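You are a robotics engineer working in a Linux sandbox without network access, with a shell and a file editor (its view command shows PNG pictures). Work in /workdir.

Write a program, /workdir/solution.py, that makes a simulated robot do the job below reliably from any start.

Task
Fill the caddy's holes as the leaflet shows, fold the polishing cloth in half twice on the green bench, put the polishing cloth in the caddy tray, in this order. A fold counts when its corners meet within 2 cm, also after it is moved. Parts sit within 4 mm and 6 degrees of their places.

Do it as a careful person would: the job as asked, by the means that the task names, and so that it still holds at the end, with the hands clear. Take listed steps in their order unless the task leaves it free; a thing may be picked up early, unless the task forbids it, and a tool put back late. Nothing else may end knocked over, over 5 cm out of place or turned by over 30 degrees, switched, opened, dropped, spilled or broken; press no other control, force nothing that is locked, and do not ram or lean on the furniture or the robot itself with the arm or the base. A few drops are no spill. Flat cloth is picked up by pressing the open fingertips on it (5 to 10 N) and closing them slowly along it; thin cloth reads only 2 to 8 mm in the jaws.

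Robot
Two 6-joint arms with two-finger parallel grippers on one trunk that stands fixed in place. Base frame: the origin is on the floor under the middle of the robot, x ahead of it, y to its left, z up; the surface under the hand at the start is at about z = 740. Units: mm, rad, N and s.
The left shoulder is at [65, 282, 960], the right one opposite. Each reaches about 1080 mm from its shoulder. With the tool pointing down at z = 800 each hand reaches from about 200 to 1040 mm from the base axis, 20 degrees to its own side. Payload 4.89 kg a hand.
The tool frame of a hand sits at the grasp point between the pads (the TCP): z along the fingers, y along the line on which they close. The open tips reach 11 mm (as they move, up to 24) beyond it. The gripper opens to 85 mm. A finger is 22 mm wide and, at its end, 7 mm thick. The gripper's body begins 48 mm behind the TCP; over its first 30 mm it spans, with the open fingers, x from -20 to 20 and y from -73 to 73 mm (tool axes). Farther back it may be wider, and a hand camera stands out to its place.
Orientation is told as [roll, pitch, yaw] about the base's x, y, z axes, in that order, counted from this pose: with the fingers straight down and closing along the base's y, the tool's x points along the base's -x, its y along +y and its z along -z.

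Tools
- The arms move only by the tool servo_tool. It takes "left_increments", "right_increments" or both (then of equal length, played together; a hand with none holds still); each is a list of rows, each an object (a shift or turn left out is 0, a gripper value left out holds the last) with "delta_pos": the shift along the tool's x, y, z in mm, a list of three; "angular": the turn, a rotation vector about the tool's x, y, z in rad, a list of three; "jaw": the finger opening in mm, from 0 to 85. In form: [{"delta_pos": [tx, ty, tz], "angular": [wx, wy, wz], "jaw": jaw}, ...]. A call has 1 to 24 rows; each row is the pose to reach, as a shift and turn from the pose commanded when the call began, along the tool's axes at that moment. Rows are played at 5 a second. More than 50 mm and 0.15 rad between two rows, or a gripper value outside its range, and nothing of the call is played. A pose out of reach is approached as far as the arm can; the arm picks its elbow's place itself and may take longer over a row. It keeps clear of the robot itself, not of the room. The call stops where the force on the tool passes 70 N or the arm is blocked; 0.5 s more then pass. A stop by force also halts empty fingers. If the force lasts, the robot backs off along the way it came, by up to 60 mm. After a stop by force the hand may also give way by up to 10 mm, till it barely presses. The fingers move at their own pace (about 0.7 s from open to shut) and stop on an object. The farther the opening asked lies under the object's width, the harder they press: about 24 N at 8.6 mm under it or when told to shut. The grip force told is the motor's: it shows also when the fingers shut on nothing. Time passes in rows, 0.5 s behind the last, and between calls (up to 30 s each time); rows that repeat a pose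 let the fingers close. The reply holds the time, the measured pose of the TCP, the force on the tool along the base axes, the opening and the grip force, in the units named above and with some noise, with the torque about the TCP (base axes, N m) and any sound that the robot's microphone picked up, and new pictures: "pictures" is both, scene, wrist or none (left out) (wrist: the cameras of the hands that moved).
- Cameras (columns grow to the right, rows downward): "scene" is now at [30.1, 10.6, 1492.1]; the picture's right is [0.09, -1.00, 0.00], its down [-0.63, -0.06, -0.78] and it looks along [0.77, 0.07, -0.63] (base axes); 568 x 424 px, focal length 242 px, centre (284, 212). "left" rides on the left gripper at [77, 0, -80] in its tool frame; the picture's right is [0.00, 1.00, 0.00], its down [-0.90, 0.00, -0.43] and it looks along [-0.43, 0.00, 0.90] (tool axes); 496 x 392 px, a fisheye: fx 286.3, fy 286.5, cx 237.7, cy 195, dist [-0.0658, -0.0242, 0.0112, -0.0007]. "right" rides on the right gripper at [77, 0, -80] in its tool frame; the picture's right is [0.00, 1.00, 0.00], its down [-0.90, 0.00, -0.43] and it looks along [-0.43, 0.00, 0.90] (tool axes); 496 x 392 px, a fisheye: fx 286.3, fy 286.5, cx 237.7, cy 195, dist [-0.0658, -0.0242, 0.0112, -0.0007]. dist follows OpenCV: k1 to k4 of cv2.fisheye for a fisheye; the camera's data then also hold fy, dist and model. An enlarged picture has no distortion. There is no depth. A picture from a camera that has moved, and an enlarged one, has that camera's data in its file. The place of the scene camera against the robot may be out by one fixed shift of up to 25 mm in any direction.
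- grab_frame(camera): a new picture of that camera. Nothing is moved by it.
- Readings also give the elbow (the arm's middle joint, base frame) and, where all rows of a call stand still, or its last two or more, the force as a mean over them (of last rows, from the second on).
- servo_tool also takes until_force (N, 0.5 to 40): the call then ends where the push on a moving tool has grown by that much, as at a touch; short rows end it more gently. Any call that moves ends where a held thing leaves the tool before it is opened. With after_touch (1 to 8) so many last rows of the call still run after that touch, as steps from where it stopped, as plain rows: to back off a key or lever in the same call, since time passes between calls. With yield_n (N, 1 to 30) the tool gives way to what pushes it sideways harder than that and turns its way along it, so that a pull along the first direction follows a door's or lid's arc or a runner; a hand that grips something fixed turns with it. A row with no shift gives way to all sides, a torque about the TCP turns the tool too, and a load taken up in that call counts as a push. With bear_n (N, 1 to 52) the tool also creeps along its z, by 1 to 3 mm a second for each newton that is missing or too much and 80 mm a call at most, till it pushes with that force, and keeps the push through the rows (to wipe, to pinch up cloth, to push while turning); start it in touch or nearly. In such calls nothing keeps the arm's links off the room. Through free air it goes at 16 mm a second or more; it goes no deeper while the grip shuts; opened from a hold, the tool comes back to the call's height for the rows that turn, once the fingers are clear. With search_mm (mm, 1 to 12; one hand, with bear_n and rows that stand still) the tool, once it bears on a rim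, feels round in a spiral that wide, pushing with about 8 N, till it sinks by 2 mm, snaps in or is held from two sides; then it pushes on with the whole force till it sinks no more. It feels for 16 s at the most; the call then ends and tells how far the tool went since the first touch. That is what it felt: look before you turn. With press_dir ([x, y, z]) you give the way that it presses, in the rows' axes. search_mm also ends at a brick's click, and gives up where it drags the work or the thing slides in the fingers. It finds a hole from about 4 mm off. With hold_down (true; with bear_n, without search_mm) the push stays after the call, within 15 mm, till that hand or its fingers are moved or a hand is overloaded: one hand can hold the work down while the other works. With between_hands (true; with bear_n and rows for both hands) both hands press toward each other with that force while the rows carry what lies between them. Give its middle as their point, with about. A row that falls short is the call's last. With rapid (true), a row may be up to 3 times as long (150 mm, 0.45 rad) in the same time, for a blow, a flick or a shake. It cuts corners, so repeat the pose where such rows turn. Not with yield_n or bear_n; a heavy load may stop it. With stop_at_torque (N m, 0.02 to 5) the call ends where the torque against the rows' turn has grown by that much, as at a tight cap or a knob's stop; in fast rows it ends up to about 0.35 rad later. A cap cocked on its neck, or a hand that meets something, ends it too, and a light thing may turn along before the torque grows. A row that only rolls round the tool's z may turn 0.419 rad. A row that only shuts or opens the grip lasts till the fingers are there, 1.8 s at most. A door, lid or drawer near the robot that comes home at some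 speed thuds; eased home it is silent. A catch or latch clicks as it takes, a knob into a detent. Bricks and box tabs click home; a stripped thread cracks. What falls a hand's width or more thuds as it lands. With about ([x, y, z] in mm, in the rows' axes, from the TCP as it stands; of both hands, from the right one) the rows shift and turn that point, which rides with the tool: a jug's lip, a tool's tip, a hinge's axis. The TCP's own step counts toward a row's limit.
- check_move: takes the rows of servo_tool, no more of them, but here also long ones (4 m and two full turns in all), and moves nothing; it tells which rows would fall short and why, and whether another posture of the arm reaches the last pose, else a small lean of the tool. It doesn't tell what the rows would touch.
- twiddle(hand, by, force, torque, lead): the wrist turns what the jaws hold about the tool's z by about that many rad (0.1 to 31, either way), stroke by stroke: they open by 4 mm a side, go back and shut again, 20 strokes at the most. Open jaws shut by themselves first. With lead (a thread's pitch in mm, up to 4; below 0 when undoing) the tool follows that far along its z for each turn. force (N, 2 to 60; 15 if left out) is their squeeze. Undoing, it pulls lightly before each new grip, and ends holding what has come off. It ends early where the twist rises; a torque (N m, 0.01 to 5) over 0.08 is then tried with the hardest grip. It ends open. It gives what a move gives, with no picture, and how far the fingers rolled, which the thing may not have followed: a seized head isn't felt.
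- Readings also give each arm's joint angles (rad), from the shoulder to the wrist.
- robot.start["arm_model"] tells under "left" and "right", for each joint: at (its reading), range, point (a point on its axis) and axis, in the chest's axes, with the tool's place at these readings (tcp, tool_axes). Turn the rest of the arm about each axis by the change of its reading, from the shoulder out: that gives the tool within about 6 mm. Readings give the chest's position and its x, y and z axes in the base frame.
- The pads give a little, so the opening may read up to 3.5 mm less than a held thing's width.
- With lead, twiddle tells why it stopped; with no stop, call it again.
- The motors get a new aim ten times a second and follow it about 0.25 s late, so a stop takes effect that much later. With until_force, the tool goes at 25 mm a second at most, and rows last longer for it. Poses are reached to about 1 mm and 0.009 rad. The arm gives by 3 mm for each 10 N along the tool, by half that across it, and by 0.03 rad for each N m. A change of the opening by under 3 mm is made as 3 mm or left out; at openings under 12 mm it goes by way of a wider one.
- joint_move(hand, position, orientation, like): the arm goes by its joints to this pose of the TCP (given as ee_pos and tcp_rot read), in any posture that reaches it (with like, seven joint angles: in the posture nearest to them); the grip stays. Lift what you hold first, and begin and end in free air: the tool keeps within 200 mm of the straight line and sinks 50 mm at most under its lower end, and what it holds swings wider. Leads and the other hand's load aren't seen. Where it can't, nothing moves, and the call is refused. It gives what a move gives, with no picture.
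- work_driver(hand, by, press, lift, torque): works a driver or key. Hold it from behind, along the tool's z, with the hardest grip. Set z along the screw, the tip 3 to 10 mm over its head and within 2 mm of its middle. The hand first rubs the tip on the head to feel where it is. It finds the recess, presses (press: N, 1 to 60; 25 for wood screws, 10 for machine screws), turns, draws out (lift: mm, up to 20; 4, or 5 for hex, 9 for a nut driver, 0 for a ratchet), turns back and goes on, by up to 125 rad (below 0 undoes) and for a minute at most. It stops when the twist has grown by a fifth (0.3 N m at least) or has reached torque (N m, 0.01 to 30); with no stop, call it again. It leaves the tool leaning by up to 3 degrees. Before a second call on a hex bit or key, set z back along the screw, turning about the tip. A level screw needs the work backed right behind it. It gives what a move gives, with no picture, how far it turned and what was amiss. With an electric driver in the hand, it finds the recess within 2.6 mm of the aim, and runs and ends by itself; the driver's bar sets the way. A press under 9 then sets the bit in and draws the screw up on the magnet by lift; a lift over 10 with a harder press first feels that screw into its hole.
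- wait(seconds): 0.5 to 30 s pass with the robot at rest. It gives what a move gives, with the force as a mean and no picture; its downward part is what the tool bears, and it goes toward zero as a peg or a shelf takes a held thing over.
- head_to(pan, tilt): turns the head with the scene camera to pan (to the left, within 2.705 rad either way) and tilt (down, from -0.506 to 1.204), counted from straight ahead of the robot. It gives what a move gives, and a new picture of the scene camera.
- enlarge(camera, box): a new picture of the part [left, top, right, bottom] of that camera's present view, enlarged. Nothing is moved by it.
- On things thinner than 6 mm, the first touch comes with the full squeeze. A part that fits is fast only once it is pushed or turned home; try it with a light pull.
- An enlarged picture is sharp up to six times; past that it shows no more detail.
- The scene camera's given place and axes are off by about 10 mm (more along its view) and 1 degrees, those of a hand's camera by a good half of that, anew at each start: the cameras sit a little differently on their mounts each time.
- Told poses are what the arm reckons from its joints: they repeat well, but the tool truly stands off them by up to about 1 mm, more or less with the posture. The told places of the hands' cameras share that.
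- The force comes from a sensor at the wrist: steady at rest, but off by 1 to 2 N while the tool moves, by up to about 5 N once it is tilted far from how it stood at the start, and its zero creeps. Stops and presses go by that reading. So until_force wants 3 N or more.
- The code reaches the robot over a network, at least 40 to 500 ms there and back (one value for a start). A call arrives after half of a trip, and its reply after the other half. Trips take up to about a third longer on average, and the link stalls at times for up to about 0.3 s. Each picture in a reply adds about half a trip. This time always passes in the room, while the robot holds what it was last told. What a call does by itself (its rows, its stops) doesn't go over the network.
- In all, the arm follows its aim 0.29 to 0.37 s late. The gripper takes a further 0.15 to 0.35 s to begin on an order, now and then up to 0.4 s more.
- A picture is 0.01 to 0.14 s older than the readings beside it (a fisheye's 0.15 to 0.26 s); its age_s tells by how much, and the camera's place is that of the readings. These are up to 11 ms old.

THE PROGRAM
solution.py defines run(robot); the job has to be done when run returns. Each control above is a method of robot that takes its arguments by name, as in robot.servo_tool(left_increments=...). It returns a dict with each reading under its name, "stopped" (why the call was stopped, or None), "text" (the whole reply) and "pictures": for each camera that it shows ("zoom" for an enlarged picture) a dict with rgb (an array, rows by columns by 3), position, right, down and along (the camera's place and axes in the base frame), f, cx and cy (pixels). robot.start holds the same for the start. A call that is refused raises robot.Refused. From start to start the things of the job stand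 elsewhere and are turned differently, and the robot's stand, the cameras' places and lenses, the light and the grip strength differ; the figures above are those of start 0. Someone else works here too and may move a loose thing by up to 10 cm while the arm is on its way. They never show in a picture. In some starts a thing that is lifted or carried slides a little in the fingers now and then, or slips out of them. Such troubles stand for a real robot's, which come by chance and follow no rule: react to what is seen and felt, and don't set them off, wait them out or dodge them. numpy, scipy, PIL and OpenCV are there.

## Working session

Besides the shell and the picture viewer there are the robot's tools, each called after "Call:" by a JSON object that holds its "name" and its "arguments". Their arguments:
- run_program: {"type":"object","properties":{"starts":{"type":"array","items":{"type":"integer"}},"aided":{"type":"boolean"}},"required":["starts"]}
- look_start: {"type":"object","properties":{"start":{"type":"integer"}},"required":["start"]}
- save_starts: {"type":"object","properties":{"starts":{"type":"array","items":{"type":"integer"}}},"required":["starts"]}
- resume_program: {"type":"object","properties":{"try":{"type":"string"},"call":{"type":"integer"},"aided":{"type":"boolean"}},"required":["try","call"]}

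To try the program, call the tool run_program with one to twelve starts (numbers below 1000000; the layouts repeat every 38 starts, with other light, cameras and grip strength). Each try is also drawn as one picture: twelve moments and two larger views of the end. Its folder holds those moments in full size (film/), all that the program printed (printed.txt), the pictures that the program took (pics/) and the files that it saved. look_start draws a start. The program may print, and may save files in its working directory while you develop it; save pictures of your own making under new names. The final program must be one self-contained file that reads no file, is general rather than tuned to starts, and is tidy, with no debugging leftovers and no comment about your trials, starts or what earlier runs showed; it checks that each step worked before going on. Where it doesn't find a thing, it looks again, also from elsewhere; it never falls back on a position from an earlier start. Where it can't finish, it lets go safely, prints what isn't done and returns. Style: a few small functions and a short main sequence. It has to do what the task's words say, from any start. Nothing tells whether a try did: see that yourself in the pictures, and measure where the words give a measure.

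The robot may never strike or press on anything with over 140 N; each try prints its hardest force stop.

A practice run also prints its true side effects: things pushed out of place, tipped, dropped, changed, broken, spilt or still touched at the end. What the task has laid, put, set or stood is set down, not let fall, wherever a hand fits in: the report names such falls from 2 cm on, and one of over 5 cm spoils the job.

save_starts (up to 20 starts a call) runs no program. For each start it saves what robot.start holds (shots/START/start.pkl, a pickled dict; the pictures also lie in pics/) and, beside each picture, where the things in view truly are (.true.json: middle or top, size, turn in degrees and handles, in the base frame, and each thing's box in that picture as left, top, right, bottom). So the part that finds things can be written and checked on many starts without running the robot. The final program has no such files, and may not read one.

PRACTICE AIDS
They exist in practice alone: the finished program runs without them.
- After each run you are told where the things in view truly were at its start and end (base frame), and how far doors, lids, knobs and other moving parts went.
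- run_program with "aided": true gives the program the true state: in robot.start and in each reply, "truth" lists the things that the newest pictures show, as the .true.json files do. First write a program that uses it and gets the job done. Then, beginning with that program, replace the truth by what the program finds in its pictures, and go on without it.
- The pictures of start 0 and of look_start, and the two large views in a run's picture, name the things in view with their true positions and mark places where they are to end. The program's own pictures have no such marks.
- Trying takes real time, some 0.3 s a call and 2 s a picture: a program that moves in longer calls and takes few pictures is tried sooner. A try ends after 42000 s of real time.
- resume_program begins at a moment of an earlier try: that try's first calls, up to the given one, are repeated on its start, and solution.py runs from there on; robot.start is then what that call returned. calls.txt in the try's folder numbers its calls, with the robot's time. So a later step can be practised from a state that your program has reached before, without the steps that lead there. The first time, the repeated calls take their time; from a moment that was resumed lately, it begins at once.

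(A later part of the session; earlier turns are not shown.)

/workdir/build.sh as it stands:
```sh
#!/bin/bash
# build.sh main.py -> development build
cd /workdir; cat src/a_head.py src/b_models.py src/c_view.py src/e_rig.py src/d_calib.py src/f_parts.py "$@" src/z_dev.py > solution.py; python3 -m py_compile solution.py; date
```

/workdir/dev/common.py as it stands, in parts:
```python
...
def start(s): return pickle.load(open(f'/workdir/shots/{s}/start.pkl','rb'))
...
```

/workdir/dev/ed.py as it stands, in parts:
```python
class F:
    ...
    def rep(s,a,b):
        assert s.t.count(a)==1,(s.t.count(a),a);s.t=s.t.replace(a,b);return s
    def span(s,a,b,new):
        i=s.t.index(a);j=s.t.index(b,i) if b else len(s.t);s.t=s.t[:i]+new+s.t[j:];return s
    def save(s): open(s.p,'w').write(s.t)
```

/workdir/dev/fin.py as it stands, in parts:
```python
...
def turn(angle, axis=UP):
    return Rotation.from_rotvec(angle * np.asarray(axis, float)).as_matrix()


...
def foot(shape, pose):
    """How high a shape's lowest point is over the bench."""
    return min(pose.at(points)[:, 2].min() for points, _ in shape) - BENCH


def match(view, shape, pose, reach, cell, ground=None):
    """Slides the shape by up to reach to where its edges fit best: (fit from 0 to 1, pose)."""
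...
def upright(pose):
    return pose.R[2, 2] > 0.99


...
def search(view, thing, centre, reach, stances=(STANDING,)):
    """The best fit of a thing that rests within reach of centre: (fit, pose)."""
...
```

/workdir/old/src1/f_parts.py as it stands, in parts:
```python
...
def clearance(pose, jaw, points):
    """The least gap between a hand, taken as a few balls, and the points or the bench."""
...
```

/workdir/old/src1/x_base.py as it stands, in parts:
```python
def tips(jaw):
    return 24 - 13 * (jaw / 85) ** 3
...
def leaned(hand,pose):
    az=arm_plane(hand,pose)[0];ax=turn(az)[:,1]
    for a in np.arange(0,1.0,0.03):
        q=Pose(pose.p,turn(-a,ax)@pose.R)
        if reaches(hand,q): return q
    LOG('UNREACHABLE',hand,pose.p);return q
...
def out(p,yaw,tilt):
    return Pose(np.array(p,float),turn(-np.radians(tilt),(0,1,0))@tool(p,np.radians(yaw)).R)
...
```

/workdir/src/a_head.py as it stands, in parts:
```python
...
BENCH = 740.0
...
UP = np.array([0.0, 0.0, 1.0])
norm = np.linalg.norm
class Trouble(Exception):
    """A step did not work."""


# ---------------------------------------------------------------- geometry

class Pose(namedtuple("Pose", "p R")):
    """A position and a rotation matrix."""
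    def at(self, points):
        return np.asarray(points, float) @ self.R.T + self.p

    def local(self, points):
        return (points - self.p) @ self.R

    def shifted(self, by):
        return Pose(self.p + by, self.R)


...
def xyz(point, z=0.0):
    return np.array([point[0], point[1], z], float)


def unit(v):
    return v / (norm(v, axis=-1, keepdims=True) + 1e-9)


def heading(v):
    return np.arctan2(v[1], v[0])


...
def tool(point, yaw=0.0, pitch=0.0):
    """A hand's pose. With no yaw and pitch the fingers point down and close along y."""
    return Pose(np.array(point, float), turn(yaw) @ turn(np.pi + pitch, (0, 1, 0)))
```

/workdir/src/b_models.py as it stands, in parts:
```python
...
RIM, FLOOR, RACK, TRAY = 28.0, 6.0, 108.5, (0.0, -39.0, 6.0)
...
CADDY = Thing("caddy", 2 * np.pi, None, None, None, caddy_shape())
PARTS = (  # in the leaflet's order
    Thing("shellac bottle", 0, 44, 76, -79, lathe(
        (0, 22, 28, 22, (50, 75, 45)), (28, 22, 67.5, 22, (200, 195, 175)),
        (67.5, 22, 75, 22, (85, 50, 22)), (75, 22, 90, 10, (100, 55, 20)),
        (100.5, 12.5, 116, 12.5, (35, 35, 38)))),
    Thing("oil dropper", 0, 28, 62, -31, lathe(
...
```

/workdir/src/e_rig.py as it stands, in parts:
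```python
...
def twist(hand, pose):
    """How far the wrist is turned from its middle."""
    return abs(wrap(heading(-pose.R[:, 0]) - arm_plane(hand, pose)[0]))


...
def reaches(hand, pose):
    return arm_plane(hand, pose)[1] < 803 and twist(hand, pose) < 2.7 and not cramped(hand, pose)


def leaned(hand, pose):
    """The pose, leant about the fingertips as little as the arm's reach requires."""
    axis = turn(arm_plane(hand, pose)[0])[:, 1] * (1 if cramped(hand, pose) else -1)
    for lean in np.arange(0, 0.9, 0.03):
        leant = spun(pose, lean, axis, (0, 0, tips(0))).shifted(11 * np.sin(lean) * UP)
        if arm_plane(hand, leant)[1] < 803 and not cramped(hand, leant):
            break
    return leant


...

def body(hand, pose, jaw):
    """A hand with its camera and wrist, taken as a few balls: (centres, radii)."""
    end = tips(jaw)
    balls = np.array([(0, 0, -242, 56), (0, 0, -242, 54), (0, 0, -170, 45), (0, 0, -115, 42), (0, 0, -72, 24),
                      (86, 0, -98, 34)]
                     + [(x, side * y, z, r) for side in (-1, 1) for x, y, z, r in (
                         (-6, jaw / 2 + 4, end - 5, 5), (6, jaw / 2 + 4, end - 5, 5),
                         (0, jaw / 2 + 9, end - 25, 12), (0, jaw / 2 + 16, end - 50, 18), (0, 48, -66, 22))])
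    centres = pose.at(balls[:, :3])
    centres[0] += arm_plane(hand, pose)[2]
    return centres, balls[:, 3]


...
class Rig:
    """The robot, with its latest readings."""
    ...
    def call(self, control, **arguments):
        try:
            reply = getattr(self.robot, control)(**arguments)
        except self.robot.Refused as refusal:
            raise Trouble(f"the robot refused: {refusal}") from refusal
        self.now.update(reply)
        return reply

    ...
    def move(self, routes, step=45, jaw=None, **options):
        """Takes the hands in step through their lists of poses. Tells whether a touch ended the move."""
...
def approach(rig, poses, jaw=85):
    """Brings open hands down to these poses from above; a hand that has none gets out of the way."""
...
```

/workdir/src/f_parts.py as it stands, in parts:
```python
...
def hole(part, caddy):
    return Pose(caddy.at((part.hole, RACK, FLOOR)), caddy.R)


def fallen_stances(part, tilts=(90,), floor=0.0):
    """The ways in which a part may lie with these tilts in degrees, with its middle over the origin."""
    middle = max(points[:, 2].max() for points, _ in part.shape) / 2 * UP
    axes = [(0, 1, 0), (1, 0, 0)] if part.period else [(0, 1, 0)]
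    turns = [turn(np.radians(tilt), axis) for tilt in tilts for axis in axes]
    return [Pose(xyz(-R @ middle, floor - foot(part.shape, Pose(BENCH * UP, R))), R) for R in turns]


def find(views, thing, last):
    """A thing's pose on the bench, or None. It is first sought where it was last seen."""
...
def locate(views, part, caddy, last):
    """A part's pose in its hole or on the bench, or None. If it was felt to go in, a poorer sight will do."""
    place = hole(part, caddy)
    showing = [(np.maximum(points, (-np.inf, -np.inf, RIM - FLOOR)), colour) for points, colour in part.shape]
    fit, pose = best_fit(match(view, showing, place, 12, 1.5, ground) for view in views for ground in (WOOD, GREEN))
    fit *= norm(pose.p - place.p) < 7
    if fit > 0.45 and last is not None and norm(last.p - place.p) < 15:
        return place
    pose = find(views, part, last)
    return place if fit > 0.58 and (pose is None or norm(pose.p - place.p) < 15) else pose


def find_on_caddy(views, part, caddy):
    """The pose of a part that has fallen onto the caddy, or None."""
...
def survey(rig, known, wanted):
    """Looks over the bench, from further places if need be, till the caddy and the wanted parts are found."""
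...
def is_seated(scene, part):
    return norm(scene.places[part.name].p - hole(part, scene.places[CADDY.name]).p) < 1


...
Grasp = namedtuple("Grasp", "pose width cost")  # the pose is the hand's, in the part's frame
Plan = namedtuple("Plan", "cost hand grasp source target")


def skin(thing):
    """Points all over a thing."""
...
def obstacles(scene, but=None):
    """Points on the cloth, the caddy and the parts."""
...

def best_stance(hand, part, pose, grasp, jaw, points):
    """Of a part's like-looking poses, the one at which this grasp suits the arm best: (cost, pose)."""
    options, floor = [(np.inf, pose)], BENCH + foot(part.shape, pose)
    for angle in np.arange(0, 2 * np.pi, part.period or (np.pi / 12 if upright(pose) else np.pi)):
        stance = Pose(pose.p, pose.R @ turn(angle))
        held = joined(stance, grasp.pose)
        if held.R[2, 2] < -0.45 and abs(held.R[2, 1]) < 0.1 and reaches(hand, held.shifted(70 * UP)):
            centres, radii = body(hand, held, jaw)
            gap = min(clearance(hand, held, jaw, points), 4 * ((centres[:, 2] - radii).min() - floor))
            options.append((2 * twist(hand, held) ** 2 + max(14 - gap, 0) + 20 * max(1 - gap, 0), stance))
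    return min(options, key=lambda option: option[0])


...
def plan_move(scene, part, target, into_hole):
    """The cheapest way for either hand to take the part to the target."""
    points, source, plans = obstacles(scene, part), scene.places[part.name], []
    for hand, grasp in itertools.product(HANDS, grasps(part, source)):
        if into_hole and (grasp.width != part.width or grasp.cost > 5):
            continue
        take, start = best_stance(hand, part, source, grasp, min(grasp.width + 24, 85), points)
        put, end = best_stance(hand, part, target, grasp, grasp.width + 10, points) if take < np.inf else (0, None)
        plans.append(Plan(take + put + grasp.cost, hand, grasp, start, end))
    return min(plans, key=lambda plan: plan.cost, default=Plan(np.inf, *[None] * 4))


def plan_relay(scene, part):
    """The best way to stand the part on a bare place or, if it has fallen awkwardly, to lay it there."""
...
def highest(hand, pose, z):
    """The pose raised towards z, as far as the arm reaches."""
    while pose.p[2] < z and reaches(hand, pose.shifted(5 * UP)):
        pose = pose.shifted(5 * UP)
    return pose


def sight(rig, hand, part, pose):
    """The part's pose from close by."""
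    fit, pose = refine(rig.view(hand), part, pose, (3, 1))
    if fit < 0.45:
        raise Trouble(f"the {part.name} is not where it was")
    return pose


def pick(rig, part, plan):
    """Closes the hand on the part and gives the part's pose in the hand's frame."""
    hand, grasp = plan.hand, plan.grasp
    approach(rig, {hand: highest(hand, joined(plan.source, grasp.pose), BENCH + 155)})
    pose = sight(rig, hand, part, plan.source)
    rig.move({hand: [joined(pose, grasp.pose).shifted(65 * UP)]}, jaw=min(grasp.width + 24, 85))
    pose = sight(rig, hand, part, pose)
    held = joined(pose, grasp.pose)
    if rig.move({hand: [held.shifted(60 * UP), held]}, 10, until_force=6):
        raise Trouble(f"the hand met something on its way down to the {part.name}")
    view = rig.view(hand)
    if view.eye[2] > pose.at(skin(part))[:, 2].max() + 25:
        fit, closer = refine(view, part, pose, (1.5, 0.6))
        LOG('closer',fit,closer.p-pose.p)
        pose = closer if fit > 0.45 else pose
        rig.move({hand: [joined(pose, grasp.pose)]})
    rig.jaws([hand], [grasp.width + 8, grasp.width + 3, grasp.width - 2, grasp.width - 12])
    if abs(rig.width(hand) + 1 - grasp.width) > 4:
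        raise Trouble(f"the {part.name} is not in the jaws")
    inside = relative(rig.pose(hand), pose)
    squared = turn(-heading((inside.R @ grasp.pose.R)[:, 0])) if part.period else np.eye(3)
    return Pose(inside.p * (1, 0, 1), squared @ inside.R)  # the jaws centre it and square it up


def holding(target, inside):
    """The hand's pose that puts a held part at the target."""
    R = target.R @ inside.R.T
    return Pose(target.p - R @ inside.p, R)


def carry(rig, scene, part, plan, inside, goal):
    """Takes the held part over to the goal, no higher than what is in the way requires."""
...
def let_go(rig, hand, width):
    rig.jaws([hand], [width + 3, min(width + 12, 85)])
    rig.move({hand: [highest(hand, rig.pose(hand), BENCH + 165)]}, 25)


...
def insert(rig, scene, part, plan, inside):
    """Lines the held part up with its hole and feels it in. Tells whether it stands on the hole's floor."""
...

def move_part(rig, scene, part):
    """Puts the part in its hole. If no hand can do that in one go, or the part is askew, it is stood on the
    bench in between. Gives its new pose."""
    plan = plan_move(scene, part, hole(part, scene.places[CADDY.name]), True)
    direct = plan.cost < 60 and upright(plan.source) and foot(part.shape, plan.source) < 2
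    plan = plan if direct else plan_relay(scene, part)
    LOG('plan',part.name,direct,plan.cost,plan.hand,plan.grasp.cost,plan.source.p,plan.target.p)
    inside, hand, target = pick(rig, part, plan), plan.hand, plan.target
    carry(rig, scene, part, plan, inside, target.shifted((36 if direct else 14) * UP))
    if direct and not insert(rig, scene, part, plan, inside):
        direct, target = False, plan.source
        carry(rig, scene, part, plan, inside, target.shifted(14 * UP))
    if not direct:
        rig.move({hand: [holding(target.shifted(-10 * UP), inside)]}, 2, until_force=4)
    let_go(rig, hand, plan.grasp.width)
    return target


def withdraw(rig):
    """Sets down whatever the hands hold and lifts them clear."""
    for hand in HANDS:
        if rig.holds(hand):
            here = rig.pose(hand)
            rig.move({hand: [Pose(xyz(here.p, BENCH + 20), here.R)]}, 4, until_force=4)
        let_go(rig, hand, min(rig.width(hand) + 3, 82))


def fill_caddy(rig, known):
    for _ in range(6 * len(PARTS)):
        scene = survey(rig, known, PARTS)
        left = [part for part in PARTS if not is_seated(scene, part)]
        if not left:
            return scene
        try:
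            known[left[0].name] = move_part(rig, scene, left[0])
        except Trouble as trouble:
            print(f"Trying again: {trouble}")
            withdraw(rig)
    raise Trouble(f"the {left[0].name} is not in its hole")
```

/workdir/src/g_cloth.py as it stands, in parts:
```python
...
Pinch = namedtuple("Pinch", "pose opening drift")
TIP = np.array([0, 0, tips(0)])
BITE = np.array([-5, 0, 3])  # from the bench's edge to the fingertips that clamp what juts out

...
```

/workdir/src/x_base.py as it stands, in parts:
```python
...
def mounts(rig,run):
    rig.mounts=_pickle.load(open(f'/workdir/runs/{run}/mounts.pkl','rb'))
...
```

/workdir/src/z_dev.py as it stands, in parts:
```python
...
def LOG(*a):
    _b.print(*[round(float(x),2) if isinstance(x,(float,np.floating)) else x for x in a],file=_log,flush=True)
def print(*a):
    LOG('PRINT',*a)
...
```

View /workdir/view/a.png

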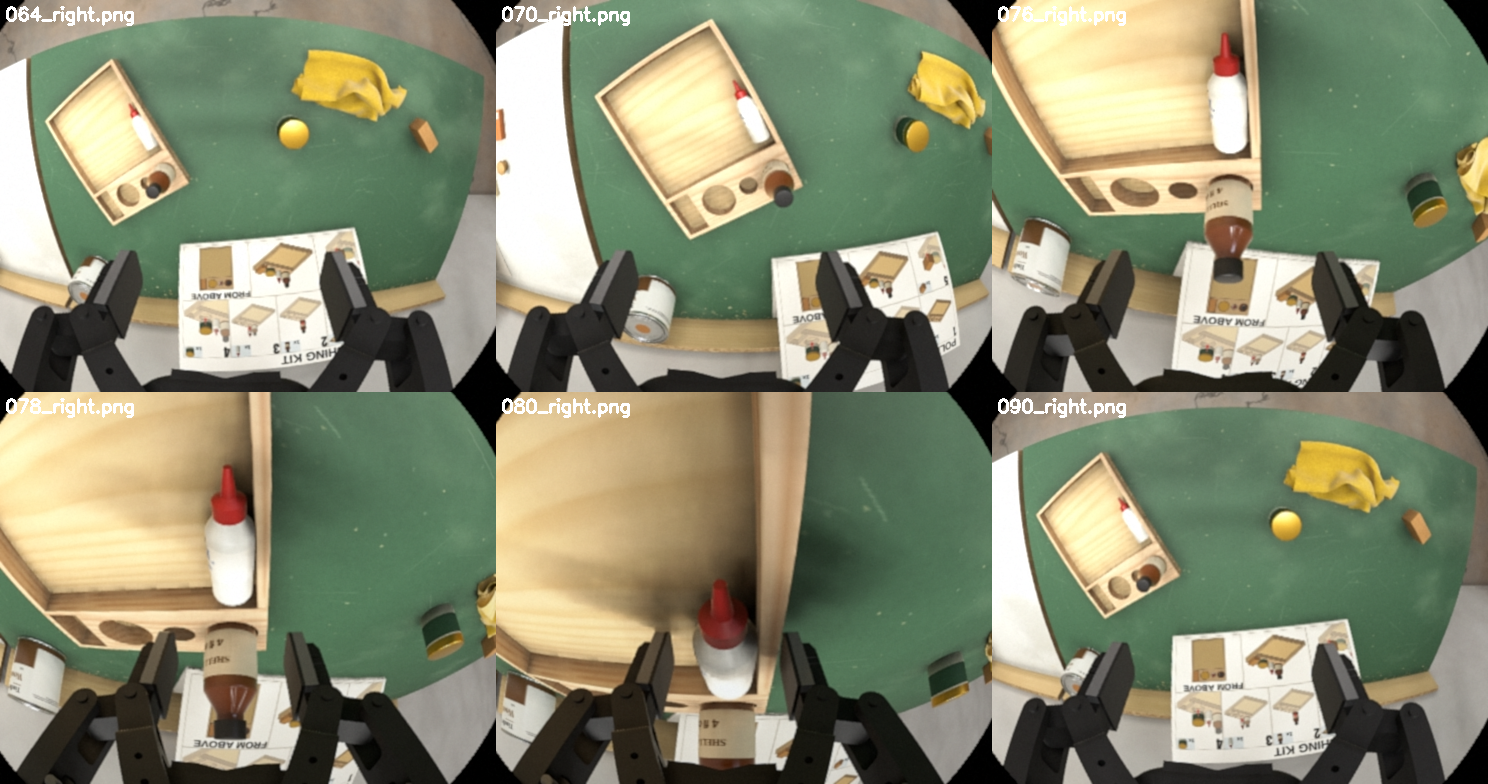

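View /workdir/view/b.png

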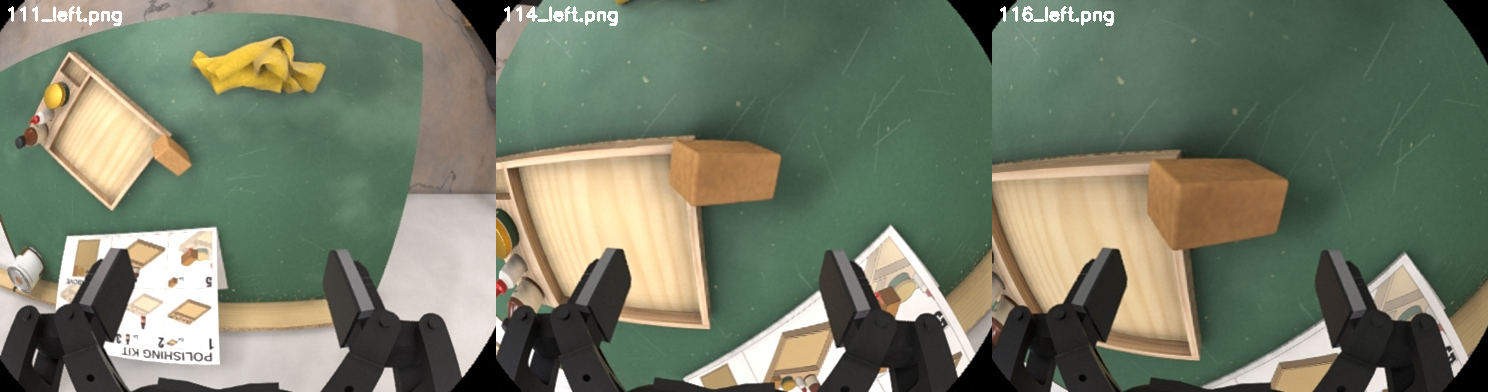

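```bash
cd /workdir; python3 - <<'E'
import glob,re,os
seen={}
for f in sorted(glob.glob('runs/*/log.txt')):
    s=open(f).read()
    if 'plan shellac' not in s: continue
    st=int(f.split('start')[1].split('/')[0].split('_')[0])
    parts=s.split('SITE')[0]
    tr=re.findall(r'PRINT (.*)',parts)
    seen.setdefault(st,[]).append((f.split('/')[1][:3],[t[14:60] for t in tr][:3],len(tr)))
n=0
for st,v in sorted(seen.items()):
    if any(x[2] for x in v):
        n+=1;print(st,[x for x in v if x[2]][-1])
print(n,len(seen))
E
```

```text
0 ('029', ['stopped in row 14 (left hand): the held thing ', 'stopped in row 5 (right hand): the held thing '], 2)
1 ('079', ['stopped in row 8 (right hand): the held thing ', 'the cork block is not in the jaws'], 2)
2 ('050', ['stopped in row 5 (left hand): the held thing l', 'stopped in row 6 (left hand): the held thing l', 'stopped in row 6 (left hand): the held thing l'], 3)
3 ('079', ['the beeswax jar is not in the jaws'], 1)
4 ('082', ['the beeswax jar is not where it was'], 1)
8 ('082', ['stopped in row 4 (right hand): the held thing ', 'the hand met something on its way down to the ', 'the hand met something on its way down to the '], 5)
9 ('067', ['stopped in row 15 (right hand): the held thing', 'the hand met something on its way down to the '], 2)
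10 ('088', ['stopped in row 4 (left hand): the held thing l', 'stopped in row 16 (left hand): the held thing ', 'found: cork block'], 3)
11 ('079', ['stopped in row 8 (right hand): the held thing ', 'stopped in row 6 (right hand): the held thing '], 2)
12 ('070', ['the beeswax jar is not where it was'], 1)
14 ('038', ['stopped in row 5 (right hand): the held thing '], 1)
15 ('029', ['the cork block is not in the jaws'], 1)
16 ('067', ['the beeswax jar is not in the jaws'], 1)
17 ('070', ['the shellac bottle has slipped from the jaws', 'stopped in row 5 (right hand): the held thing ', 'stopped in row 13 (left hand): the held thing '], 3)
18 ('070', ['the cork block is not where it was'], 1)
19 ('070', ['stopped in row 4 (left hand): the held thing l', 'stopped in row 4 (left hand): the held thing l'], 2)
21 ('087', ['the cork block is not in the jaws'], 1)
23 ('008', ['the hand met something on its way down to the '], 1)
24 ('087', ['stopped in row 3 (right hand): the held thing ', 'stopped in row 7 (left hand): the held thing l'], 2)
25 ('082', ['the beeswax jar is not in the jaws'], 1)
26 ('079', ['the cork block is not where it was'], 1)
27 ('082', ['the cork block is not in the jaws'], 1)
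29 ('061', ['the beeswax jar is not where it was'], 1)
30 ('061', ['stopped in row 8 (right hand): the held thing '], 1)
31 ('079', ['the beeswax jar is not in the jaws'], 1)
33 ('063', ['the beeswax jar is not in the jaws'], 1)
34 ('063', ['the cork block is not where it was'], 1)
35 ('063', ['the cork block is not where it was'], 1)
36 ('063', ['stopped in row 5 (left hand): the held thing l', 'the cork block is not in the jaws'], 2)
44 ('091', ['stopped in row 5 (left hand): the held thing l', 'the hand met something on its way down to the ', 'the beeswax jar is not where it was'], 5)
51 ('091', ['stopped in row 15 (left hand): the held thing ', 'stopped in row 7 (left hand): the held thing l', 'the hand met something on its way down to the '], 3)
54 ('091', ['the beeswax jar is not where it was'], 1)
71 ('091', ['the hand met something on its way down to the ', 'stopped in row 9 (left hand): the held thing l'], 2)
79 ('100', ['the cork block is not in the jaws'], 1)
83 ('100', ['stopped in row 9 (right hand): the held thing ', 'the beeswax jar is not where it was'], 2)
84 ('100', ['the beeswax jar is not in the jaws', 'stopped in row 7 (right hand): the held thing '], 2)
88 ('100', ['stopped in row 5 (left hand): the held thing l', 'stopped in row 4 (left hand): the held thing l'], 2)
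137 ('105', ['stopped in row 16 (left hand): the held thing '], 1)
141 ('105', ['the cork block is not where it was'], 1)
144 ('105', ['the beeswax jar is not where it was'], 1)
146 ('105', ['stopped in row 11 (left hand): the held thing '], 1)
148 ('105', ['the beeswax jar has slipped from the jaws', 'stopped in row 8 (right hand): the held thing '], 2)
154 ('116', ['stopped in row 5 (left hand): the held thing l', 'stopped in row 4 (left hand): the held thing l', 'stopped in row 5 (left hand): the held thing l'], 4)
156 ('116', ['the beeswax jar is not where it was', 'stopped in row 5 (right hand): the held thing '], 2)
157 ('116', ['stopped in row 9 (right hand): the held thing ', 'the oil dropper is not in the jaws', 'the oil dropper is not in the jaws'], 24)
158 ('116', ['the beeswax jar is not where it was'], 1)
160 ('116', ['stopped in row 8 (right hand): the held thing ', 'stopped in row 5 (right hand): the held thing ', 'the cork block is not where it was'], 3)
162 ('116', ['stopped in row 10 (left hand): the held thing ', 'the cork block is not where it was', 'the cork block is not where it was'], 22)
48 79
```

```bash
cd /workdir; python3 - <<'E'
import glob,re,os
rows=[]
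for f in sorted(glob.glob('runs/*/log.txt')):
    if int(f.split('/')[1][:3])<60: continue
    s=open(f).read().split('SITE')[0]
    segs=re.split(r'^(?=plan )',s,flags=re.M)[1:]
    last=None
    for g in segs:
        h=g.split('\n')[0]
        m=re.match(r'plan (\w+ \w+) (\w+) ([\d.]+) (\w+) ([\d.]+) (\[.*?\]) (\[.*?\])',h)
        if not m: continue
        t=re.search(r'PRINT Trying again: (.*)',g)
        if float(m[3])>28:
            k=(f.split('/')[1],m[1][:7],m[2],round(float(m[3])/10))
            if k!=last: print(f.split('/')[1],m[1][:7],m[2][0],m[3],m[4][0],m[5],re.sub(r'\.\d* *',' ',m[6]),t[1][-28:] if t else 'ok')
            last=k
E
```

```text
067_start2 cork bl T 29.71 r 5.0 [791 146 740 ] ok
079_start4 oil dro F 40.64 l 23.5 [892 -73 754 ] ok
082_start8 oil dro F 172.86 l 23.5 [767 135 754 ]  way down to the oil dropper
082_start8 oil dro F 176.14 l 23.5 [767 135 754 ]  way down to the oil dropper
082_start8 oil dro F 148.75 l 23.5 [767 135 754 ]  way down to the oil dropper
082_start8 oil dro F 82.43 l 17.25 [767 135 754 ] ok
100_start78 cork bl T 29.73 r 5.0 [792 145 740 ] ok
116_start154 cork bl T 29.66 r 5.0 [792 145 740 ] ok
116_start157 oil dro F 36.37 r 23.5 [ 785 -387 760 ] l dropper is not in the jaws
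116_start157 oil dro F 34.73 r 23.5 [ 784 -379 754 ] l dropper is not in the jaws
116_start157 oil dro F 35.09 r 23.5 [ 789 -390 760 ] l dropper is not in the jaws
116_start157 oil dro F 34.79 r 23.5 [ 788 -385 754 ] l dropper is not in the jaws
116_start157 oil dro F 99.98 r 12.75 [ 797 -400 754 ]  way down to the oil dropper
116_start160 oil dro F 38.84 r 38.5 [862 -35 754 ] ok
```

```bash
cd /workdir; cp src/f_parts.py old/f_parts_v5.py; python3 - <<'E'
import sys;sys.path.insert(0,'dev')
from ed import F
F('a_head.py').rep('''    """A step did not work."""
''','''    """A step did not work."""


class Miss(Trouble):
    """The jaws did not get hold of a part."""
''').save()
f=F('f_parts.py')
f.rep('''    pose = find(views, part, last)
    return place if fit > 0.58 and (pose is None or norm(pose.p - place.p) < 15) else pose
''','''    pose = find(views, part, last)
    if fit > 0.58 and (pose is None or norm(pose.p - place.p) < 15):
        return place
    return pose if pose and (np.abs(caddy.local(waist(part, pose)))[:2] > (110, 150)).any() else None
''')
f.rep('''def fallen_stances(''','''def waist(part, pose):
    return pose.at(part.grip / 2 * UP)


def fallen_stances(''')
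f.rep('''def best_stance(hand, part, pose, grasp, jaw, points):''','''def best_stance(hand, part, pose, grasp, jaws, points):''')
f.rep('''            centres, radii = body(hand, held, jaw)
            gap = min(clearance(hand, held, jaw, points), 4 * ((centres[:, 2] - radii).min() - floor))
''','''            centres, radii = body(hand, held, max(jaws))
            gap = min(*(clearance(hand, held, jaw, points) for jaw in jaws), 4 * (min(centres[:, 2] - radii) - floor))
''')
f.rep('''grasp, min(grasp.width + 24, 85), points)
''','''grasp, (min(grasp.width + 24, 85), grasp.width), points)
''')
f.rep('''grasp, grasp.width + 10, points) if take < np.inf else (0, None)''','''grasp, [grasp.width + 10], points) if take < np.inf else (0, None)''')
f.rep('''raise Trouble(f"the {part.name} is not where it was")''','''raise Miss(f"the {part.name} is not where it was")''')
f.rep('''raise Trouble(f"the hand met something''','''raise Miss(f"the hand met something''')
f.rep('''raise Trouble(f"the {part.name} is not in the jaws")''','''raise Miss(f"the {part.name} is not in the jaws")''')
f.span('def move_part(','def withdraw(','''def nudge(rig, scene, part):
    """Presses closed fingertips on a part and rolls or drags it away from what it lies against."""
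    points, pose = obstacles(scene, part), scene.places[part.name]
    top = xyz(waist(part, pose), pose.at(skin(part))[:, 2].max())
    away = unit(xyz(norm(top - points, axis=1) ** -6 @ (top - points) * 1e12))
    options = [(hand, leaned(hand, tool(top - 6 * away + tips(0) * UP, heading(away) + angle)))
               for hand in HANDS for angle in (0, np.pi)]
    hand, touching = max(options, key=lambda o: min(clearance(*o, 0, points), 20) - 5 * twist(*o) + 60 * reaches(*o))
    LOG('NUDGE',part.name,hand,top,away*100,clearance(hand,touching,0,points))
    approach(rig, {hand: highest(hand, touching, touching.p[2] + 60)}, 0)
    rig.move({hand: [touching.shifted(-15 * UP)]}, 3, until_force=3)
    rig.rows({hand: [{}] * 4}, bear_n=4)
    rig.move({hand: [rig.pose(hand).shifted(28 * away)]}, 2, bear_n=4)
    rig.move({hand: [highest(hand, rig.pose(hand), BENCH + 165)]}, 15)


def plan_next(scene, part):
    """A plan, and whether it leads right into the hole. If no hand can do that in one go, or the part is askew,
    it is stood on the bench in between."""
    plan = plan_move(scene, part, hole(part, scene.places[CADDY.name]), True)
    if plan.cost < COSTLY and upright(plan.source) and foot(part.shape, plan.source) < 2:
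        return plan, True
    return plan_relay(scene, part), False


def move_part(rig, scene, part, plan, direct):
    """Carries a plan out. A part that does not go into its hole is put back. Gives its new pose."""
    LOG('plan',part.name,direct,plan.cost,plan.hand,plan.grasp.cost,plan.source.p,plan.target.p)
    inside, hand, target = pick(rig, part, plan), plan.hand, plan.target
    carry(rig, scene, part, plan, inside, target.shifted((36 if direct else 14) * UP))
    if direct and not insert(rig, scene, part, plan, inside):
        direct, target = False, plan.source
        carry(rig, scene, part, plan, inside, target.shifted(14 * UP))
    if not direct:
        rig.move({hand: [holding(target.shifted(-10 * UP), inside)]}, 2, until_force=4)
    let_go(rig, hand, plan.grasp.width)
    return target


''')
s=f.s if hasattr(f,'s') else None
f.save()
t=open('src/f_parts.py').read()
i=t.index('def fill_caddy(')
t=t[:i]+'''def fill_caddy(rig, known):
    misses = []
    for rounds in range(7 * len(PARTS)):
        scene = survey(rig, known, PARTS)
        if not (part := next((part for part in PARTS if not is_seated(scene, part)), None)):
            return
        place = waist(part, scene.places[part.name])
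        try:
            plan, direct = plan_next(scene, part)
            hemmed_in = plan.cost > COSTLY and rounds % 4  # now and then it is tried all the same
            LOG('NEXT',part.name,plan.cost,place,np.degrees(np.arccos(scene.places[part.name].R[2,2])))
            if hemmed_in or sum(norm(place - miss) < 15 for miss in misses) > 1:
                misses.clear()
                nudge(rig, scene, part)
            else:
                known[part.name] = move_part(rig, scene, part, plan, direct)
        except Trouble as trouble:
            print(f"Trying again: {trouble}")
            if isinstance(trouble, Miss):
                misses.append(place)
            withdraw(rig)
    raise Trouble(f"the {part.name} is not in its hole")


'''
t=t.replace('''Plan = namedtuple("Plan", "cost hand grasp source target")
''','''Plan = namedtuple("Plan", "cost hand grasp source target")
COSTLY = 60  # about the cost of a plan in which the hand would just touch something
''')
open('src/f_parts.py','w').write(t)
E
cat dev/ed.py; sed -n 36,50p runs/116_start157/calls.txt | cut -c1-100;  sed -n 76,86p runs/116_start162/calls.txt | cut -c1-100
cat > src/x14.py <<'E'
def run(robot):
    rig=Rig(robot);rig.call('wait',seconds=0.5);mounts(rig,'116_start157' if robot.start['time_s']<170 else '116_start162')
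    withdraw(rig)
    tr(fill_caddy,rig,{})
E
./build.sh src/g_cloth.py src/x_base.py src/x14.py
```

```text
class F:
    def __init__(s,p): s.p='/workdir/src/'+p;s.t=open(s.p).read()
    def rep(s,a,b):
        assert s.t.count(a)==1,(s.t.count(a),a);s.t=s.t.replace(a,b);return s
    def span(s,a,b,new):
        i=s.t.index(a);j=s.t.index(b,i) if b else len(s.t);s.t=s.t[:i]+new+s.t[j:];return s
    def save(s): open(s.p,'w').write(s.t)
36 116.4 s servo_tool
37 117.7 s servo_tool
38 119.1 s servo_tool
39 126.8 s servo_tool
40 129.5 s servo_tool
41 132.2 s servo_tool
42 133.6 s servo_tool
43 134.8 s servo_tool
44 136.8 s servo_tool
45 138.4 s servo_tool
46 142.2 s servo_tool
47 144.3 s servo_tool
48 159.0 s servo_tool
49 161.2 s servo_tool
50 175.2 s servo_tool
76 211.0 s servo_tool
77 213.4 s servo_tool
78 215.3 s servo_tool
79 218.1 s servo_tool
80 220.0 s servo_tool
81 221.4 s servo_tool
82 222.8 s servo_tool
83 223.9 s servo_tool
84 227.4 s servo_tool
85 229.4 s servo_tool
86 239.4 s servo_tool
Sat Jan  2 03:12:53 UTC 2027
```

```bash
cd /workdir; python3 - <<'E'
import sys;sys.path.insert(0,'dev')
from ed import F
F('f_parts.py').rep('''unit(xyz(norm(top - points, axis=1) ** -6 @ (top - points) * 1e12))''','''unit(xyz((50 / norm(top - points, axis=1)) ** 6 @ (top - points)))''').save()
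E
./build.sh src/g_cloth.py src/x_base.py src/x14.py
```

```text
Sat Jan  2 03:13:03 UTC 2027
```

Call:
{"name": "resume_program", "arguments": {"try": "116_start162", "call": 79, "aided": true}}

```text
start 162: the program ran to its end; ended at 821 s after 254 calls; force stops 0; side effects: none; picture: runs/117_start162/film.png
truly, at the start (base frame, mm): polishing caddy middle [743.0, -98.0, 754.0], turned 136.0 degrees; shellac bottle middle [869.0, 162.0, 798.0], turned -70.0 degrees; oil dropper middle [849.0, 419.0, 791.0], turned 77.0 degrees; beeswax jar middle [802.0, 243.0, 767.0], turned -69.0 degrees; cork block middle [954.0, 270.0, 762.0], turned -70.0 degrees; polishing cloth middle [639.0, 262.0, 756.0], its own corners [[622.0, 374.0, 741.0], [683.0, 271.0, 741.0], [604.0, 145.0, 741.0], [646.0, 177.0, 767.0]], 22% lying open; green bench top [878.0, 30.0, 740.0], turned -90.0 degrees; caddy tray top [770.0, -70.0, 746.0], turned 136.0 degrees
truly, at the end (base frame, mm): polishing caddy middle [743.0, -98.0, 754.0], turned 136.0 degrees; shellac bottle middle [725.0, -231.0, 804.0], turned -84.0 degrees; oil dropper middle [689.0, -197.0, 797.0], turned 33.0 degrees; beeswax jar middle [650.0, -159.0, 773.0], turned -98.0 degrees; cork block middle [808.0, 89.0, 777.0], turned -43.0 degrees; polishing cloth middle [639.0, 262.0, 756.0], its own corners [[622.0, 374.0, 741.0], [683.0, 271.0, 741.0], [604.0, 145.0, 741.0], [646.0, 177.0, 767.0]], 22% lying open; green bench top [878.0, 30.0, 740.0], turned -90.0 degrees; caddy tray top [770.0, -70.0, 746.0], turned 136.0 degrees; leaflet middle [1096.0, -30.0, 873.0], turned -84.0 degrees
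solution.py:874: RuntimeWarning: invalid value encountered in arccos
  LOG('NEXT',part.name,plan.cost,place,np.degrees(np.arccos(scene.places[part.name].R[2,2])))
real 563
```

Call:
{"name": "resume_program", "arguments": {"try": "116_start157", "call": 41, "aided": true}}

```text
start 157: the program ran to its end; ended at 768 s after 165 calls; force stops 0; side effects: none; picture: runs/118_start157/film.png
truly, at the start (base frame, mm): polishing caddy middle [782.0, -483.0, 754.0], turned -61.0 degrees; shellac bottle middle [905.0, -194.0, 798.0], turned -20.0 degrees; oil dropper middle [737.0, -242.0, 791.0], turned -24.0 degrees; beeswax jar middle [755.0, -114.0, 767.0], turned -158.0 degrees; cork block middle [738.0, 207.0, 762.0], turned 136.0 degrees; polishing cloth middle [664.0, 19.0, 754.0], its own corners [[636.0, 133.0, 741.0], [706.0, 52.0, 741.0], [642.0, -95.0, 741.0], [620.0, -77.0, 741.0]], 29% lying open; green bench top [878.0, -120.0, 740.0], turned -90.0 degrees; caddy tray top [748.0, -502.0, 746.0], turned -61.0 degrees
truly, at the end (base frame, mm): polishing caddy middle [780.0, -481.0, 754.0], turned -61.0 degrees; shellac bottle middle [838.0, -360.0, 804.0], turned -16.0 degrees; oil dropper middle [861.0, -401.0, 797.0], turned -109.0 degrees; beeswax jar middle [887.0, -451.0, 773.0], turned 172.0 degrees; cork block middle [915.0, -502.0, 768.0], turned 118.0 degrees; polishing cloth middle [664.0, 19.0, 754.0], its own corners [[636.0, 133.0, 741.0], [706.0, 52.0, 741.0], [642.0, -95.0, 741.0], [620.0, -77.0, 741.0]], 29% lying open; green bench top [878.0, -120.0, 740.0], turned -90.0 degrees; caddy tray top [746.0, -499.0, 746.0], turned -61.0 degrees
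real 691
```

```bash
cd /workdir; grep -E -A0 'NEXT|NUDGE|plan|PRINT|TRUE (oil|polishing caddy)|bear_n.: 4|until_force.: 3' runs/118_start157/log.txt | cut -c1-170 | head -60; echo; grep -E 'NEXT|NUDGE|plan|PRINT|TRUE (cork|polishing caddy)|bear_n.: 4|until_force.: 3' runs/117_start162/log.txt | cut -c1-170 | head -50
```

```text
      TRUE polishing caddy [782.0, -483.0, 754.0] -61.0 0
--
      TRUE oil dropper [740.0, -407.0, 761.0] -70.0 91
--
      TRUE oil dropper [741.0, -406.0, 760.0] 118.0 90
--
NEXT oil dropper 50.74 [ 750.3 -392.1  783.2] 120.0
plan oil dropper False 50.74 right 31.0 [ 771.5 -375.6  798.7] [ 661. -185.  754.]
--
PRINT Trying again: the oil dropper is not where it was
--
NEXT oil dropper 130.5 [ 757.8 -399.4  760. ] 90.0
NUDGE oil dropper left [ 757.8 -399.4  774. ] [ 26.9 -96.3   0. ] 11.67
--
  #29 servo t=328.1/258 L24 [743.1 -382.2 788.7] [ 31 -39 -86] F[-1.0 0.7 1.6] w0.0 g14 {'until_force': 3}
      TRUE oil dropper [745.0, -417.0, 760.0] -66.0 90
  #30 servo t=329.7/260 L2 [743.4 -382.7 788.2] [ 31 -39 -86] F[0.5 -0.5 1.8] w0.0 g15 {'until_force': 3} stopped in row 2 (left hand): touch
      TRUE oil dropper [747.0, -420.0, 760.0] -66.0 90
  #31 servo t=331.5/262 L4 [744.1 -382.7 787.5] [ 31 -39 -86] F[-1.3 -0.6 2.5] w0.0 g14 {'bear_n': 4}
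  #32 servo t=334.5/265 L14 [746.9 -397.7 788.9] [ 31 -39 -85] F[-0.9 1.7 1.9] w0.0 g14 {'bear_n': 4} left hand out of reach, approached as far as the arm can: row 10 (ro
      TRUE oil dropper [749.0, -428.0, 760.0] -66.0 90
--
NEXT oil dropper 35.56 [ 766.8 -420.1  760. ] 90.0
plan oil dropper False 35.56 right 23.5 [ 795.  -407.4  760. ] [ 610. -185.  740.]
--
PRINT Trying again: the hand met something on its way down to the oil dropper
--
      TRUE polishing caddy [781.0, -481.0, 754.0] -61.0 0
--
      TRUE oil dropper [749.0, -427.0, 760.0] -66.0 90
--
      TRUE oil dropper [748.0, -427.0, 760.0] -66.0 90
--
NEXT oil dropper 34.94 [ 765.4 -419.1  760. ] 90.0
plan oil dropper False 34.94 right 23.5 [ 793.8 -406.5  760. ] [ 610. -185.  740.]
--
      TRUE polishing caddy [780.0, -481.0, 754.0] -61.0 0
--
      TRUE polishing caddy [780.0, -481.0, 754.0] -62.0 0
--
      TRUE oil dropper [748.0, -426.0, 760.0] -66.0 90
--
      TRUE oil dropper [748.0, -426.0, 760.0] -67.0 90
--
      TRUE oil dropper [748.0, -426.0, 870.0] -67.0 90
--
      TRUE oil dropper [610.0, -185.0, 805.0] -46.0 0
--
      TRUE oil dropper [610.0, -185.0, 791.0] -47.0 0
--
NEXT oil dropper 0.9 [ 609.4 -185.5  771. ] 0.0
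plan oil dropper True 0.9 right 0.0 [ 609.4 -185.5  740. ] [ 860.3 -401.9  746. ]
--
      TRUE oil dropper [610.0, -184.0, 927.0] -48.0 0
--
      TRUE oil dropper [861.0, -403.0, 830.0] -109.0 0
--
      TRUE oil dropper [860.0, -402.0, 823.0] -109.0 0
--
      TRUE oil dropper [861.0, -402.0, 797.0] -109.0 0

      TRUE polishing caddy [743.0, -98.0, 754.0] 136.0 0
      TRUE cork block [799.0, 93.0, 779.0] -53.0 32
NEXT cork block 15.28 [804.6  91.8 761.5] nan
plan cork block True 15.28 left 0.0 [804.6  91.8 740. ] [ 606.5 -117.1  746. ]
PRINT Trying again: the cork block is not where it was
NEXT cork block 15.45 [804.5  91.3 761.5] nan
plan cork block True 15.45 left 0.0 [804.5  91.3 740. ] [ 606.6 -118.   746. ]
PRINT Trying again: the cork block is not where it was
NEXT cork block 15.19 [804.4  91.3 761.5] nan
NUDGE cork block right [804.4  91.3 785. ] [66.5 74.7  0. ] 22.88
  #29 servo t=307.5/94 R24 [800.1 87.0 838.4] [ 0  0 48] F[0.1 0.6 0.4] w0.0 g34 {'until_force': 3} stopped in row 13 (right hand): touch
      TRUE cork block [799.0, 93.0, 779.0] -53.0 31
  #30 servo t=309.2/96 R4 [800.4 87.1 838.2] [ 0  0 48] F[0.1 0.7 3.6] w0.0 g34 {'bear_n': 4}
      TRUE cork block [800.0, 93.0, 779.0] -52.0 31
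  #31 servo t=312.8/100 R14 [815.9 104.7 824.9] [ 0  0 48] F[0.6 -0.2 4.6] w0.0 g34 {'bear_n': 4} right hand out of reach, approached as far as the arm can: row 13 (row 1
      TRUE cork block [804.0, 94.0, 778.0] -51.0 32
      TRUE cork block [805.0, 93.0, 778.0] -50.0 32
NEXT cork block 17.98 [801.3  96.7 761.5] nan
plan cork block True 17.98 left 0.0 [801.3  96.7 740. ] [ 606.8 -118.   746. ]
PRINT Trying again: the cork block is not where it was
NEXT cork block 18.26 [801.9  97.3 761.5] nan
plan cork block True 18.26 left 0.0 [801.9  97.3 740. ] [ 606.7 -117.9  746. ]
PRINT Trying again: the cork block is not where it was
NEXT cork block 17.65 [801.4  96.5 761.5] nan
NUDGE cork block right [801.4  96.5 785. ] [63.9 77.   0. ] 24.07
  #54 servo t=366.8/147 R24 [798.6 91.4 836.6] [ 0  0 50] F[0.7 0.4 0.7] w0.0 g33 {'until_force': 3} stopped in row 13 (right hand): touch
      TRUE cork block [804.0, 93.0, 777.0] -47.0 29
  #55 servo t=368.5/149 R4 [798.7 91.6 836.4] [ 0  0 50] F[0.3 0.4 5.0] w0.0 g33 {'bear_n': 4}
      TRUE cork block [805.0, 93.0, 777.0] -47.0 30
  #56 servo t=372.1/154 R14 [812.7 110.1 823.8] [ 0  0 50] F[0.2 1.0 0.7] w0.0 g33 {'bear_n': 4} right hand out of reach, approached as far as the arm can: row 13 (row 13
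      TRUE cork block [806.0, 93.0, 777.0] -45.0 30
      TRUE cork block [807.0, 93.0, 777.0] -44.0 30
NEXT cork block 18.06 [804.   96.5 761.5] 0.0
plan cork block True 18.06 left 0.0 [804.   96.5 740. ] [ 606.7 -117.5  746. ]
PRINT Trying again: the cork block is not where it was
NEXT cork block 17.01 [803.7  95.5 761.5] 0.0
plan cork block True 17.01 left 0.0 [803.7  95.5 740. ] [ 606.9 -117.6  746. ]
PRINT Trying again: the cork block is not where it was
NEXT cork block 17.93 [803.3  96.1 761.5] 0.0
NUDGE cork block right [803.3  96.1 785. ] [64.4 76.5  0. ] 24.88
  #81 servo t=428.8/203 R24 [798.6 91.2 836.6] [ 0  0 50] F[0.0 1.1 0.9] w0.0 g32 {'until_force': 3} stopped in row 12 (right hand): touch
      TRUE cork block [806.0, 93.0, 777.0] -44.0 29
  #82 servo t=430.6/205 R4 [798.9 91.3 836.5] [ 0  0 50] F[0.2 0.6 4.2] w0.0 g33 {'bear_n': 4}
      TRUE cork block [807.0, 93.0, 777.0] -44.0 29
  #83 servo t=434.1/210 R14 [813.2 108.7 824.1] [ 0  0 50] F[0.7 0.2 2.5] w0.0 g32 {'bear_n': 4} right hand out of reach, approached as far as the arm can: row 13 (row 13
NEXT cork block 17.6 [804.1  95.4 761.5] 0.0
plan cork block True 17.6 left 0.0 [804.1  95.4 740. ] [ 607.1 -118.4  746. ]
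PRINT Trying again: the cork block is not where it was
NEXT cork block 17.12 [804.6  95.4 761.5] nan
plan cork block True 17.12 left 0.0 [804.6  95.4 740. ] [ 606.6 -117.4  746. ]
```

```bash
cd /workdir; python3 - <<'E'
import sys;sys.path.insert(0,'dev')
from ed import F
F('g_cloth.py').rep('TIP = np.array([0, 0, tips(0)])\n','').save()
F('e_rig.py').rep('''def body(hand''','''TIP = tips(0) * UP


def body(hand''').rep('axis, (0, 0, tips(0)))','axis, TIP)').save()
F('f_parts.py').span('def nudge(','def plan_next(','''def plan_nudge(scene, part):
    """A hand, and the ends of the stroke by which its closed fingers move a part away from what it lies against.
    They push it from the side or, if it hardly shows over the caddy's rim, roll it under their tips."""
    points, pose, options = obstacles(scene, part), scene.places[part.name], []
    middle, outside = waist(part, pose), pose.at(skin(part))
    away, top = heading((50 / norm(middle - points, axis=1)) ** 6 @ (middle - points)), outside[:, 2].max()
    for hand, skew, yaw in itertools.product(HANDS, (0, -0.6, 0.6), (0, np.pi)):
        way = turn(away + skew)[:, 0]
        rear = ((outside - middle) @ way).min()
        stops, z = ((-6, 24), top) if top < BENCH + RIM + 7 else ((rear - 30, rear + 25), BENCH + RIM + 10)
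        stroke = [leaned(hand, tool(xyz(middle + x * way, z) + TIP, away + skew + yaw)) for x in stops]
        options.append((sum(max(8 - clearance(hand, stop, 0, points), 0) + twist(hand, stop) + 6 * abs(skew)
                            + 50 * (1 + stop.R[2, 2]) + 100 * (not reaches(hand, stop)) for stop in stroke),
                        hand, stroke))
    return min(options, key=lambda option: option[0])[1:]


def nudge(rig, hand, stroke):
    start, end = stroke
    LOG('NUDGE',hand,start.p,end.p,start.R[2,2])
    approach(rig, {hand: highest(hand, start, start.p[2] + 65)}, 0)
    rig.move({hand: [start.shifted(-6 * UP)]}, 3, until_force=3)
    sunk = (rig.pose(hand).p[2] - start.p[2] - 1) * UP
    rig.move({hand: [stop.shifted(sunk) for stop in stroke]}, 2.5)
    rig.move({hand: [highest(hand, end, BENCH + 165)]}, 15)


''').rep('nudge(rig, scene, part)\n            else','nudge(rig, *plan_nudge(scene, part))\n            else').rep('np.arccos(scene.places[part.name].R[2,2])','np.arccos(min(1,scene.places[part.name].R[2,2]))').save()
E
./build.sh src/g_cloth.py src/x_base.py src/x14.py
```

```text
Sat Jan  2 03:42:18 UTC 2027
```

Call:
{"name": "resume_program", "arguments": {"try": "116_start162", "call": 79, "aided": true}}

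```text
start 162: the program ran to its end; ended at 299 s after 26 calls; force stops 0; side effects: none; picture: runs/119_start162/film.png
truly, at the start (base frame, mm): polishing caddy middle [743.0, -98.0, 754.0], turned 136.0 degrees; shellac bottle middle [869.0, 162.0, 798.0], turned -70.0 degrees; oil dropper middle [849.0, 419.0, 791.0], turned 77.0 degrees; beeswax jar middle [802.0, 243.0, 767.0], turned -69.0 degrees; cork block middle [954.0, 270.0, 762.0], turned -70.0 degrees; polishing cloth middle [639.0, 262.0, 756.0], its own corners [[622.0, 374.0, 741.0], [683.0, 271.0, 741.0], [604.0, 145.0, 741.0], [646.0, 177.0, 767.0]], 22% lying open; green bench top [878.0, 30.0, 740.0], turned -90.0 degrees; caddy tray top [770.0, -70.0, 746.0], turned 136.0 degrees
truly, at the end (base frame, mm): polishing caddy middle [743.0, -98.0, 754.0], turned 136.0 degrees; shellac bottle middle [725.0, -231.0, 804.0], turned -84.0 degrees; oil dropper middle [689.0, -197.0, 797.0], turned 33.0 degrees; beeswax jar middle [650.0, -159.0, 773.0], turned -98.0 degrees; cork block middle [608.0, -119.0, 768.0], turned -45.0 degrees; polishing cloth middle [639.0, 262.0, 756.0], its own corners [[622.0, 374.0, 741.0], [683.0, 271.0, 741.0], [604.0, 145.0, 741.0], [646.0, 177.0, 767.0]], 22% lying open; green bench top [878.0, 30.0, 740.0], turned -90.0 degrees; caddy tray top [770.0, -70.0, 746.0], turned 136.0 degrees
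real 86
```

Call:
{"name": "resume_program", "arguments": {"try": "116_start157", "call": 41, "aided": true}}

```text
start 157: the program ran to its end; ended at 687 s after 143 calls; force stops 0; side effects: none; picture: runs/120_start157/film.png
truly, at the start (base frame, mm): polishing caddy middle [782.0, -483.0, 754.0], turned -61.0 degrees; shellac bottle middle [905.0, -194.0, 798.0], turned -20.0 degrees; oil dropper middle [737.0, -242.0, 791.0], turned -24.0 degrees; beeswax jar middle [755.0, -114.0, 767.0], turned -158.0 degrees; cork block middle [738.0, 207.0, 762.0], turned 136.0 degrees; polishing cloth middle [664.0, 19.0, 754.0], its own corners [[636.0, 133.0, 741.0], [706.0, 52.0, 741.0], [642.0, -95.0, 741.0], [620.0, -77.0, 741.0]], 29% lying open; green bench top [878.0, -120.0, 740.0], turned -90.0 degrees; caddy tray top [748.0, -502.0, 746.0], turned -61.0 degrees
truly, at the end (base frame, mm): polishing caddy middle [782.0, -483.0, 754.0], turned -61.0 degrees; shellac bottle middle [839.0, -362.0, 804.0], turned -16.0 degrees; oil dropper middle [862.0, -403.0, 797.0], turned 160.0 degrees; beeswax jar middle [888.0, -452.0, 773.0], turned 170.0 degrees; cork block middle [918.0, -503.0, 768.0], turned 120.0 degrees; polishing cloth middle [664.0, 19.0, 754.0], its own corners [[636.0, 133.0, 741.0], [706.0, 52.0, 741.0], [642.0, -95.0, 741.0], [620.0, -77.0, 741.0]], 29% lying open; green bench top [878.0, -120.0, 740.0], turned -90.0 degrees; caddy tray top [748.0, -502.0, 746.0], turned -61.0 degrees
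real 609
```

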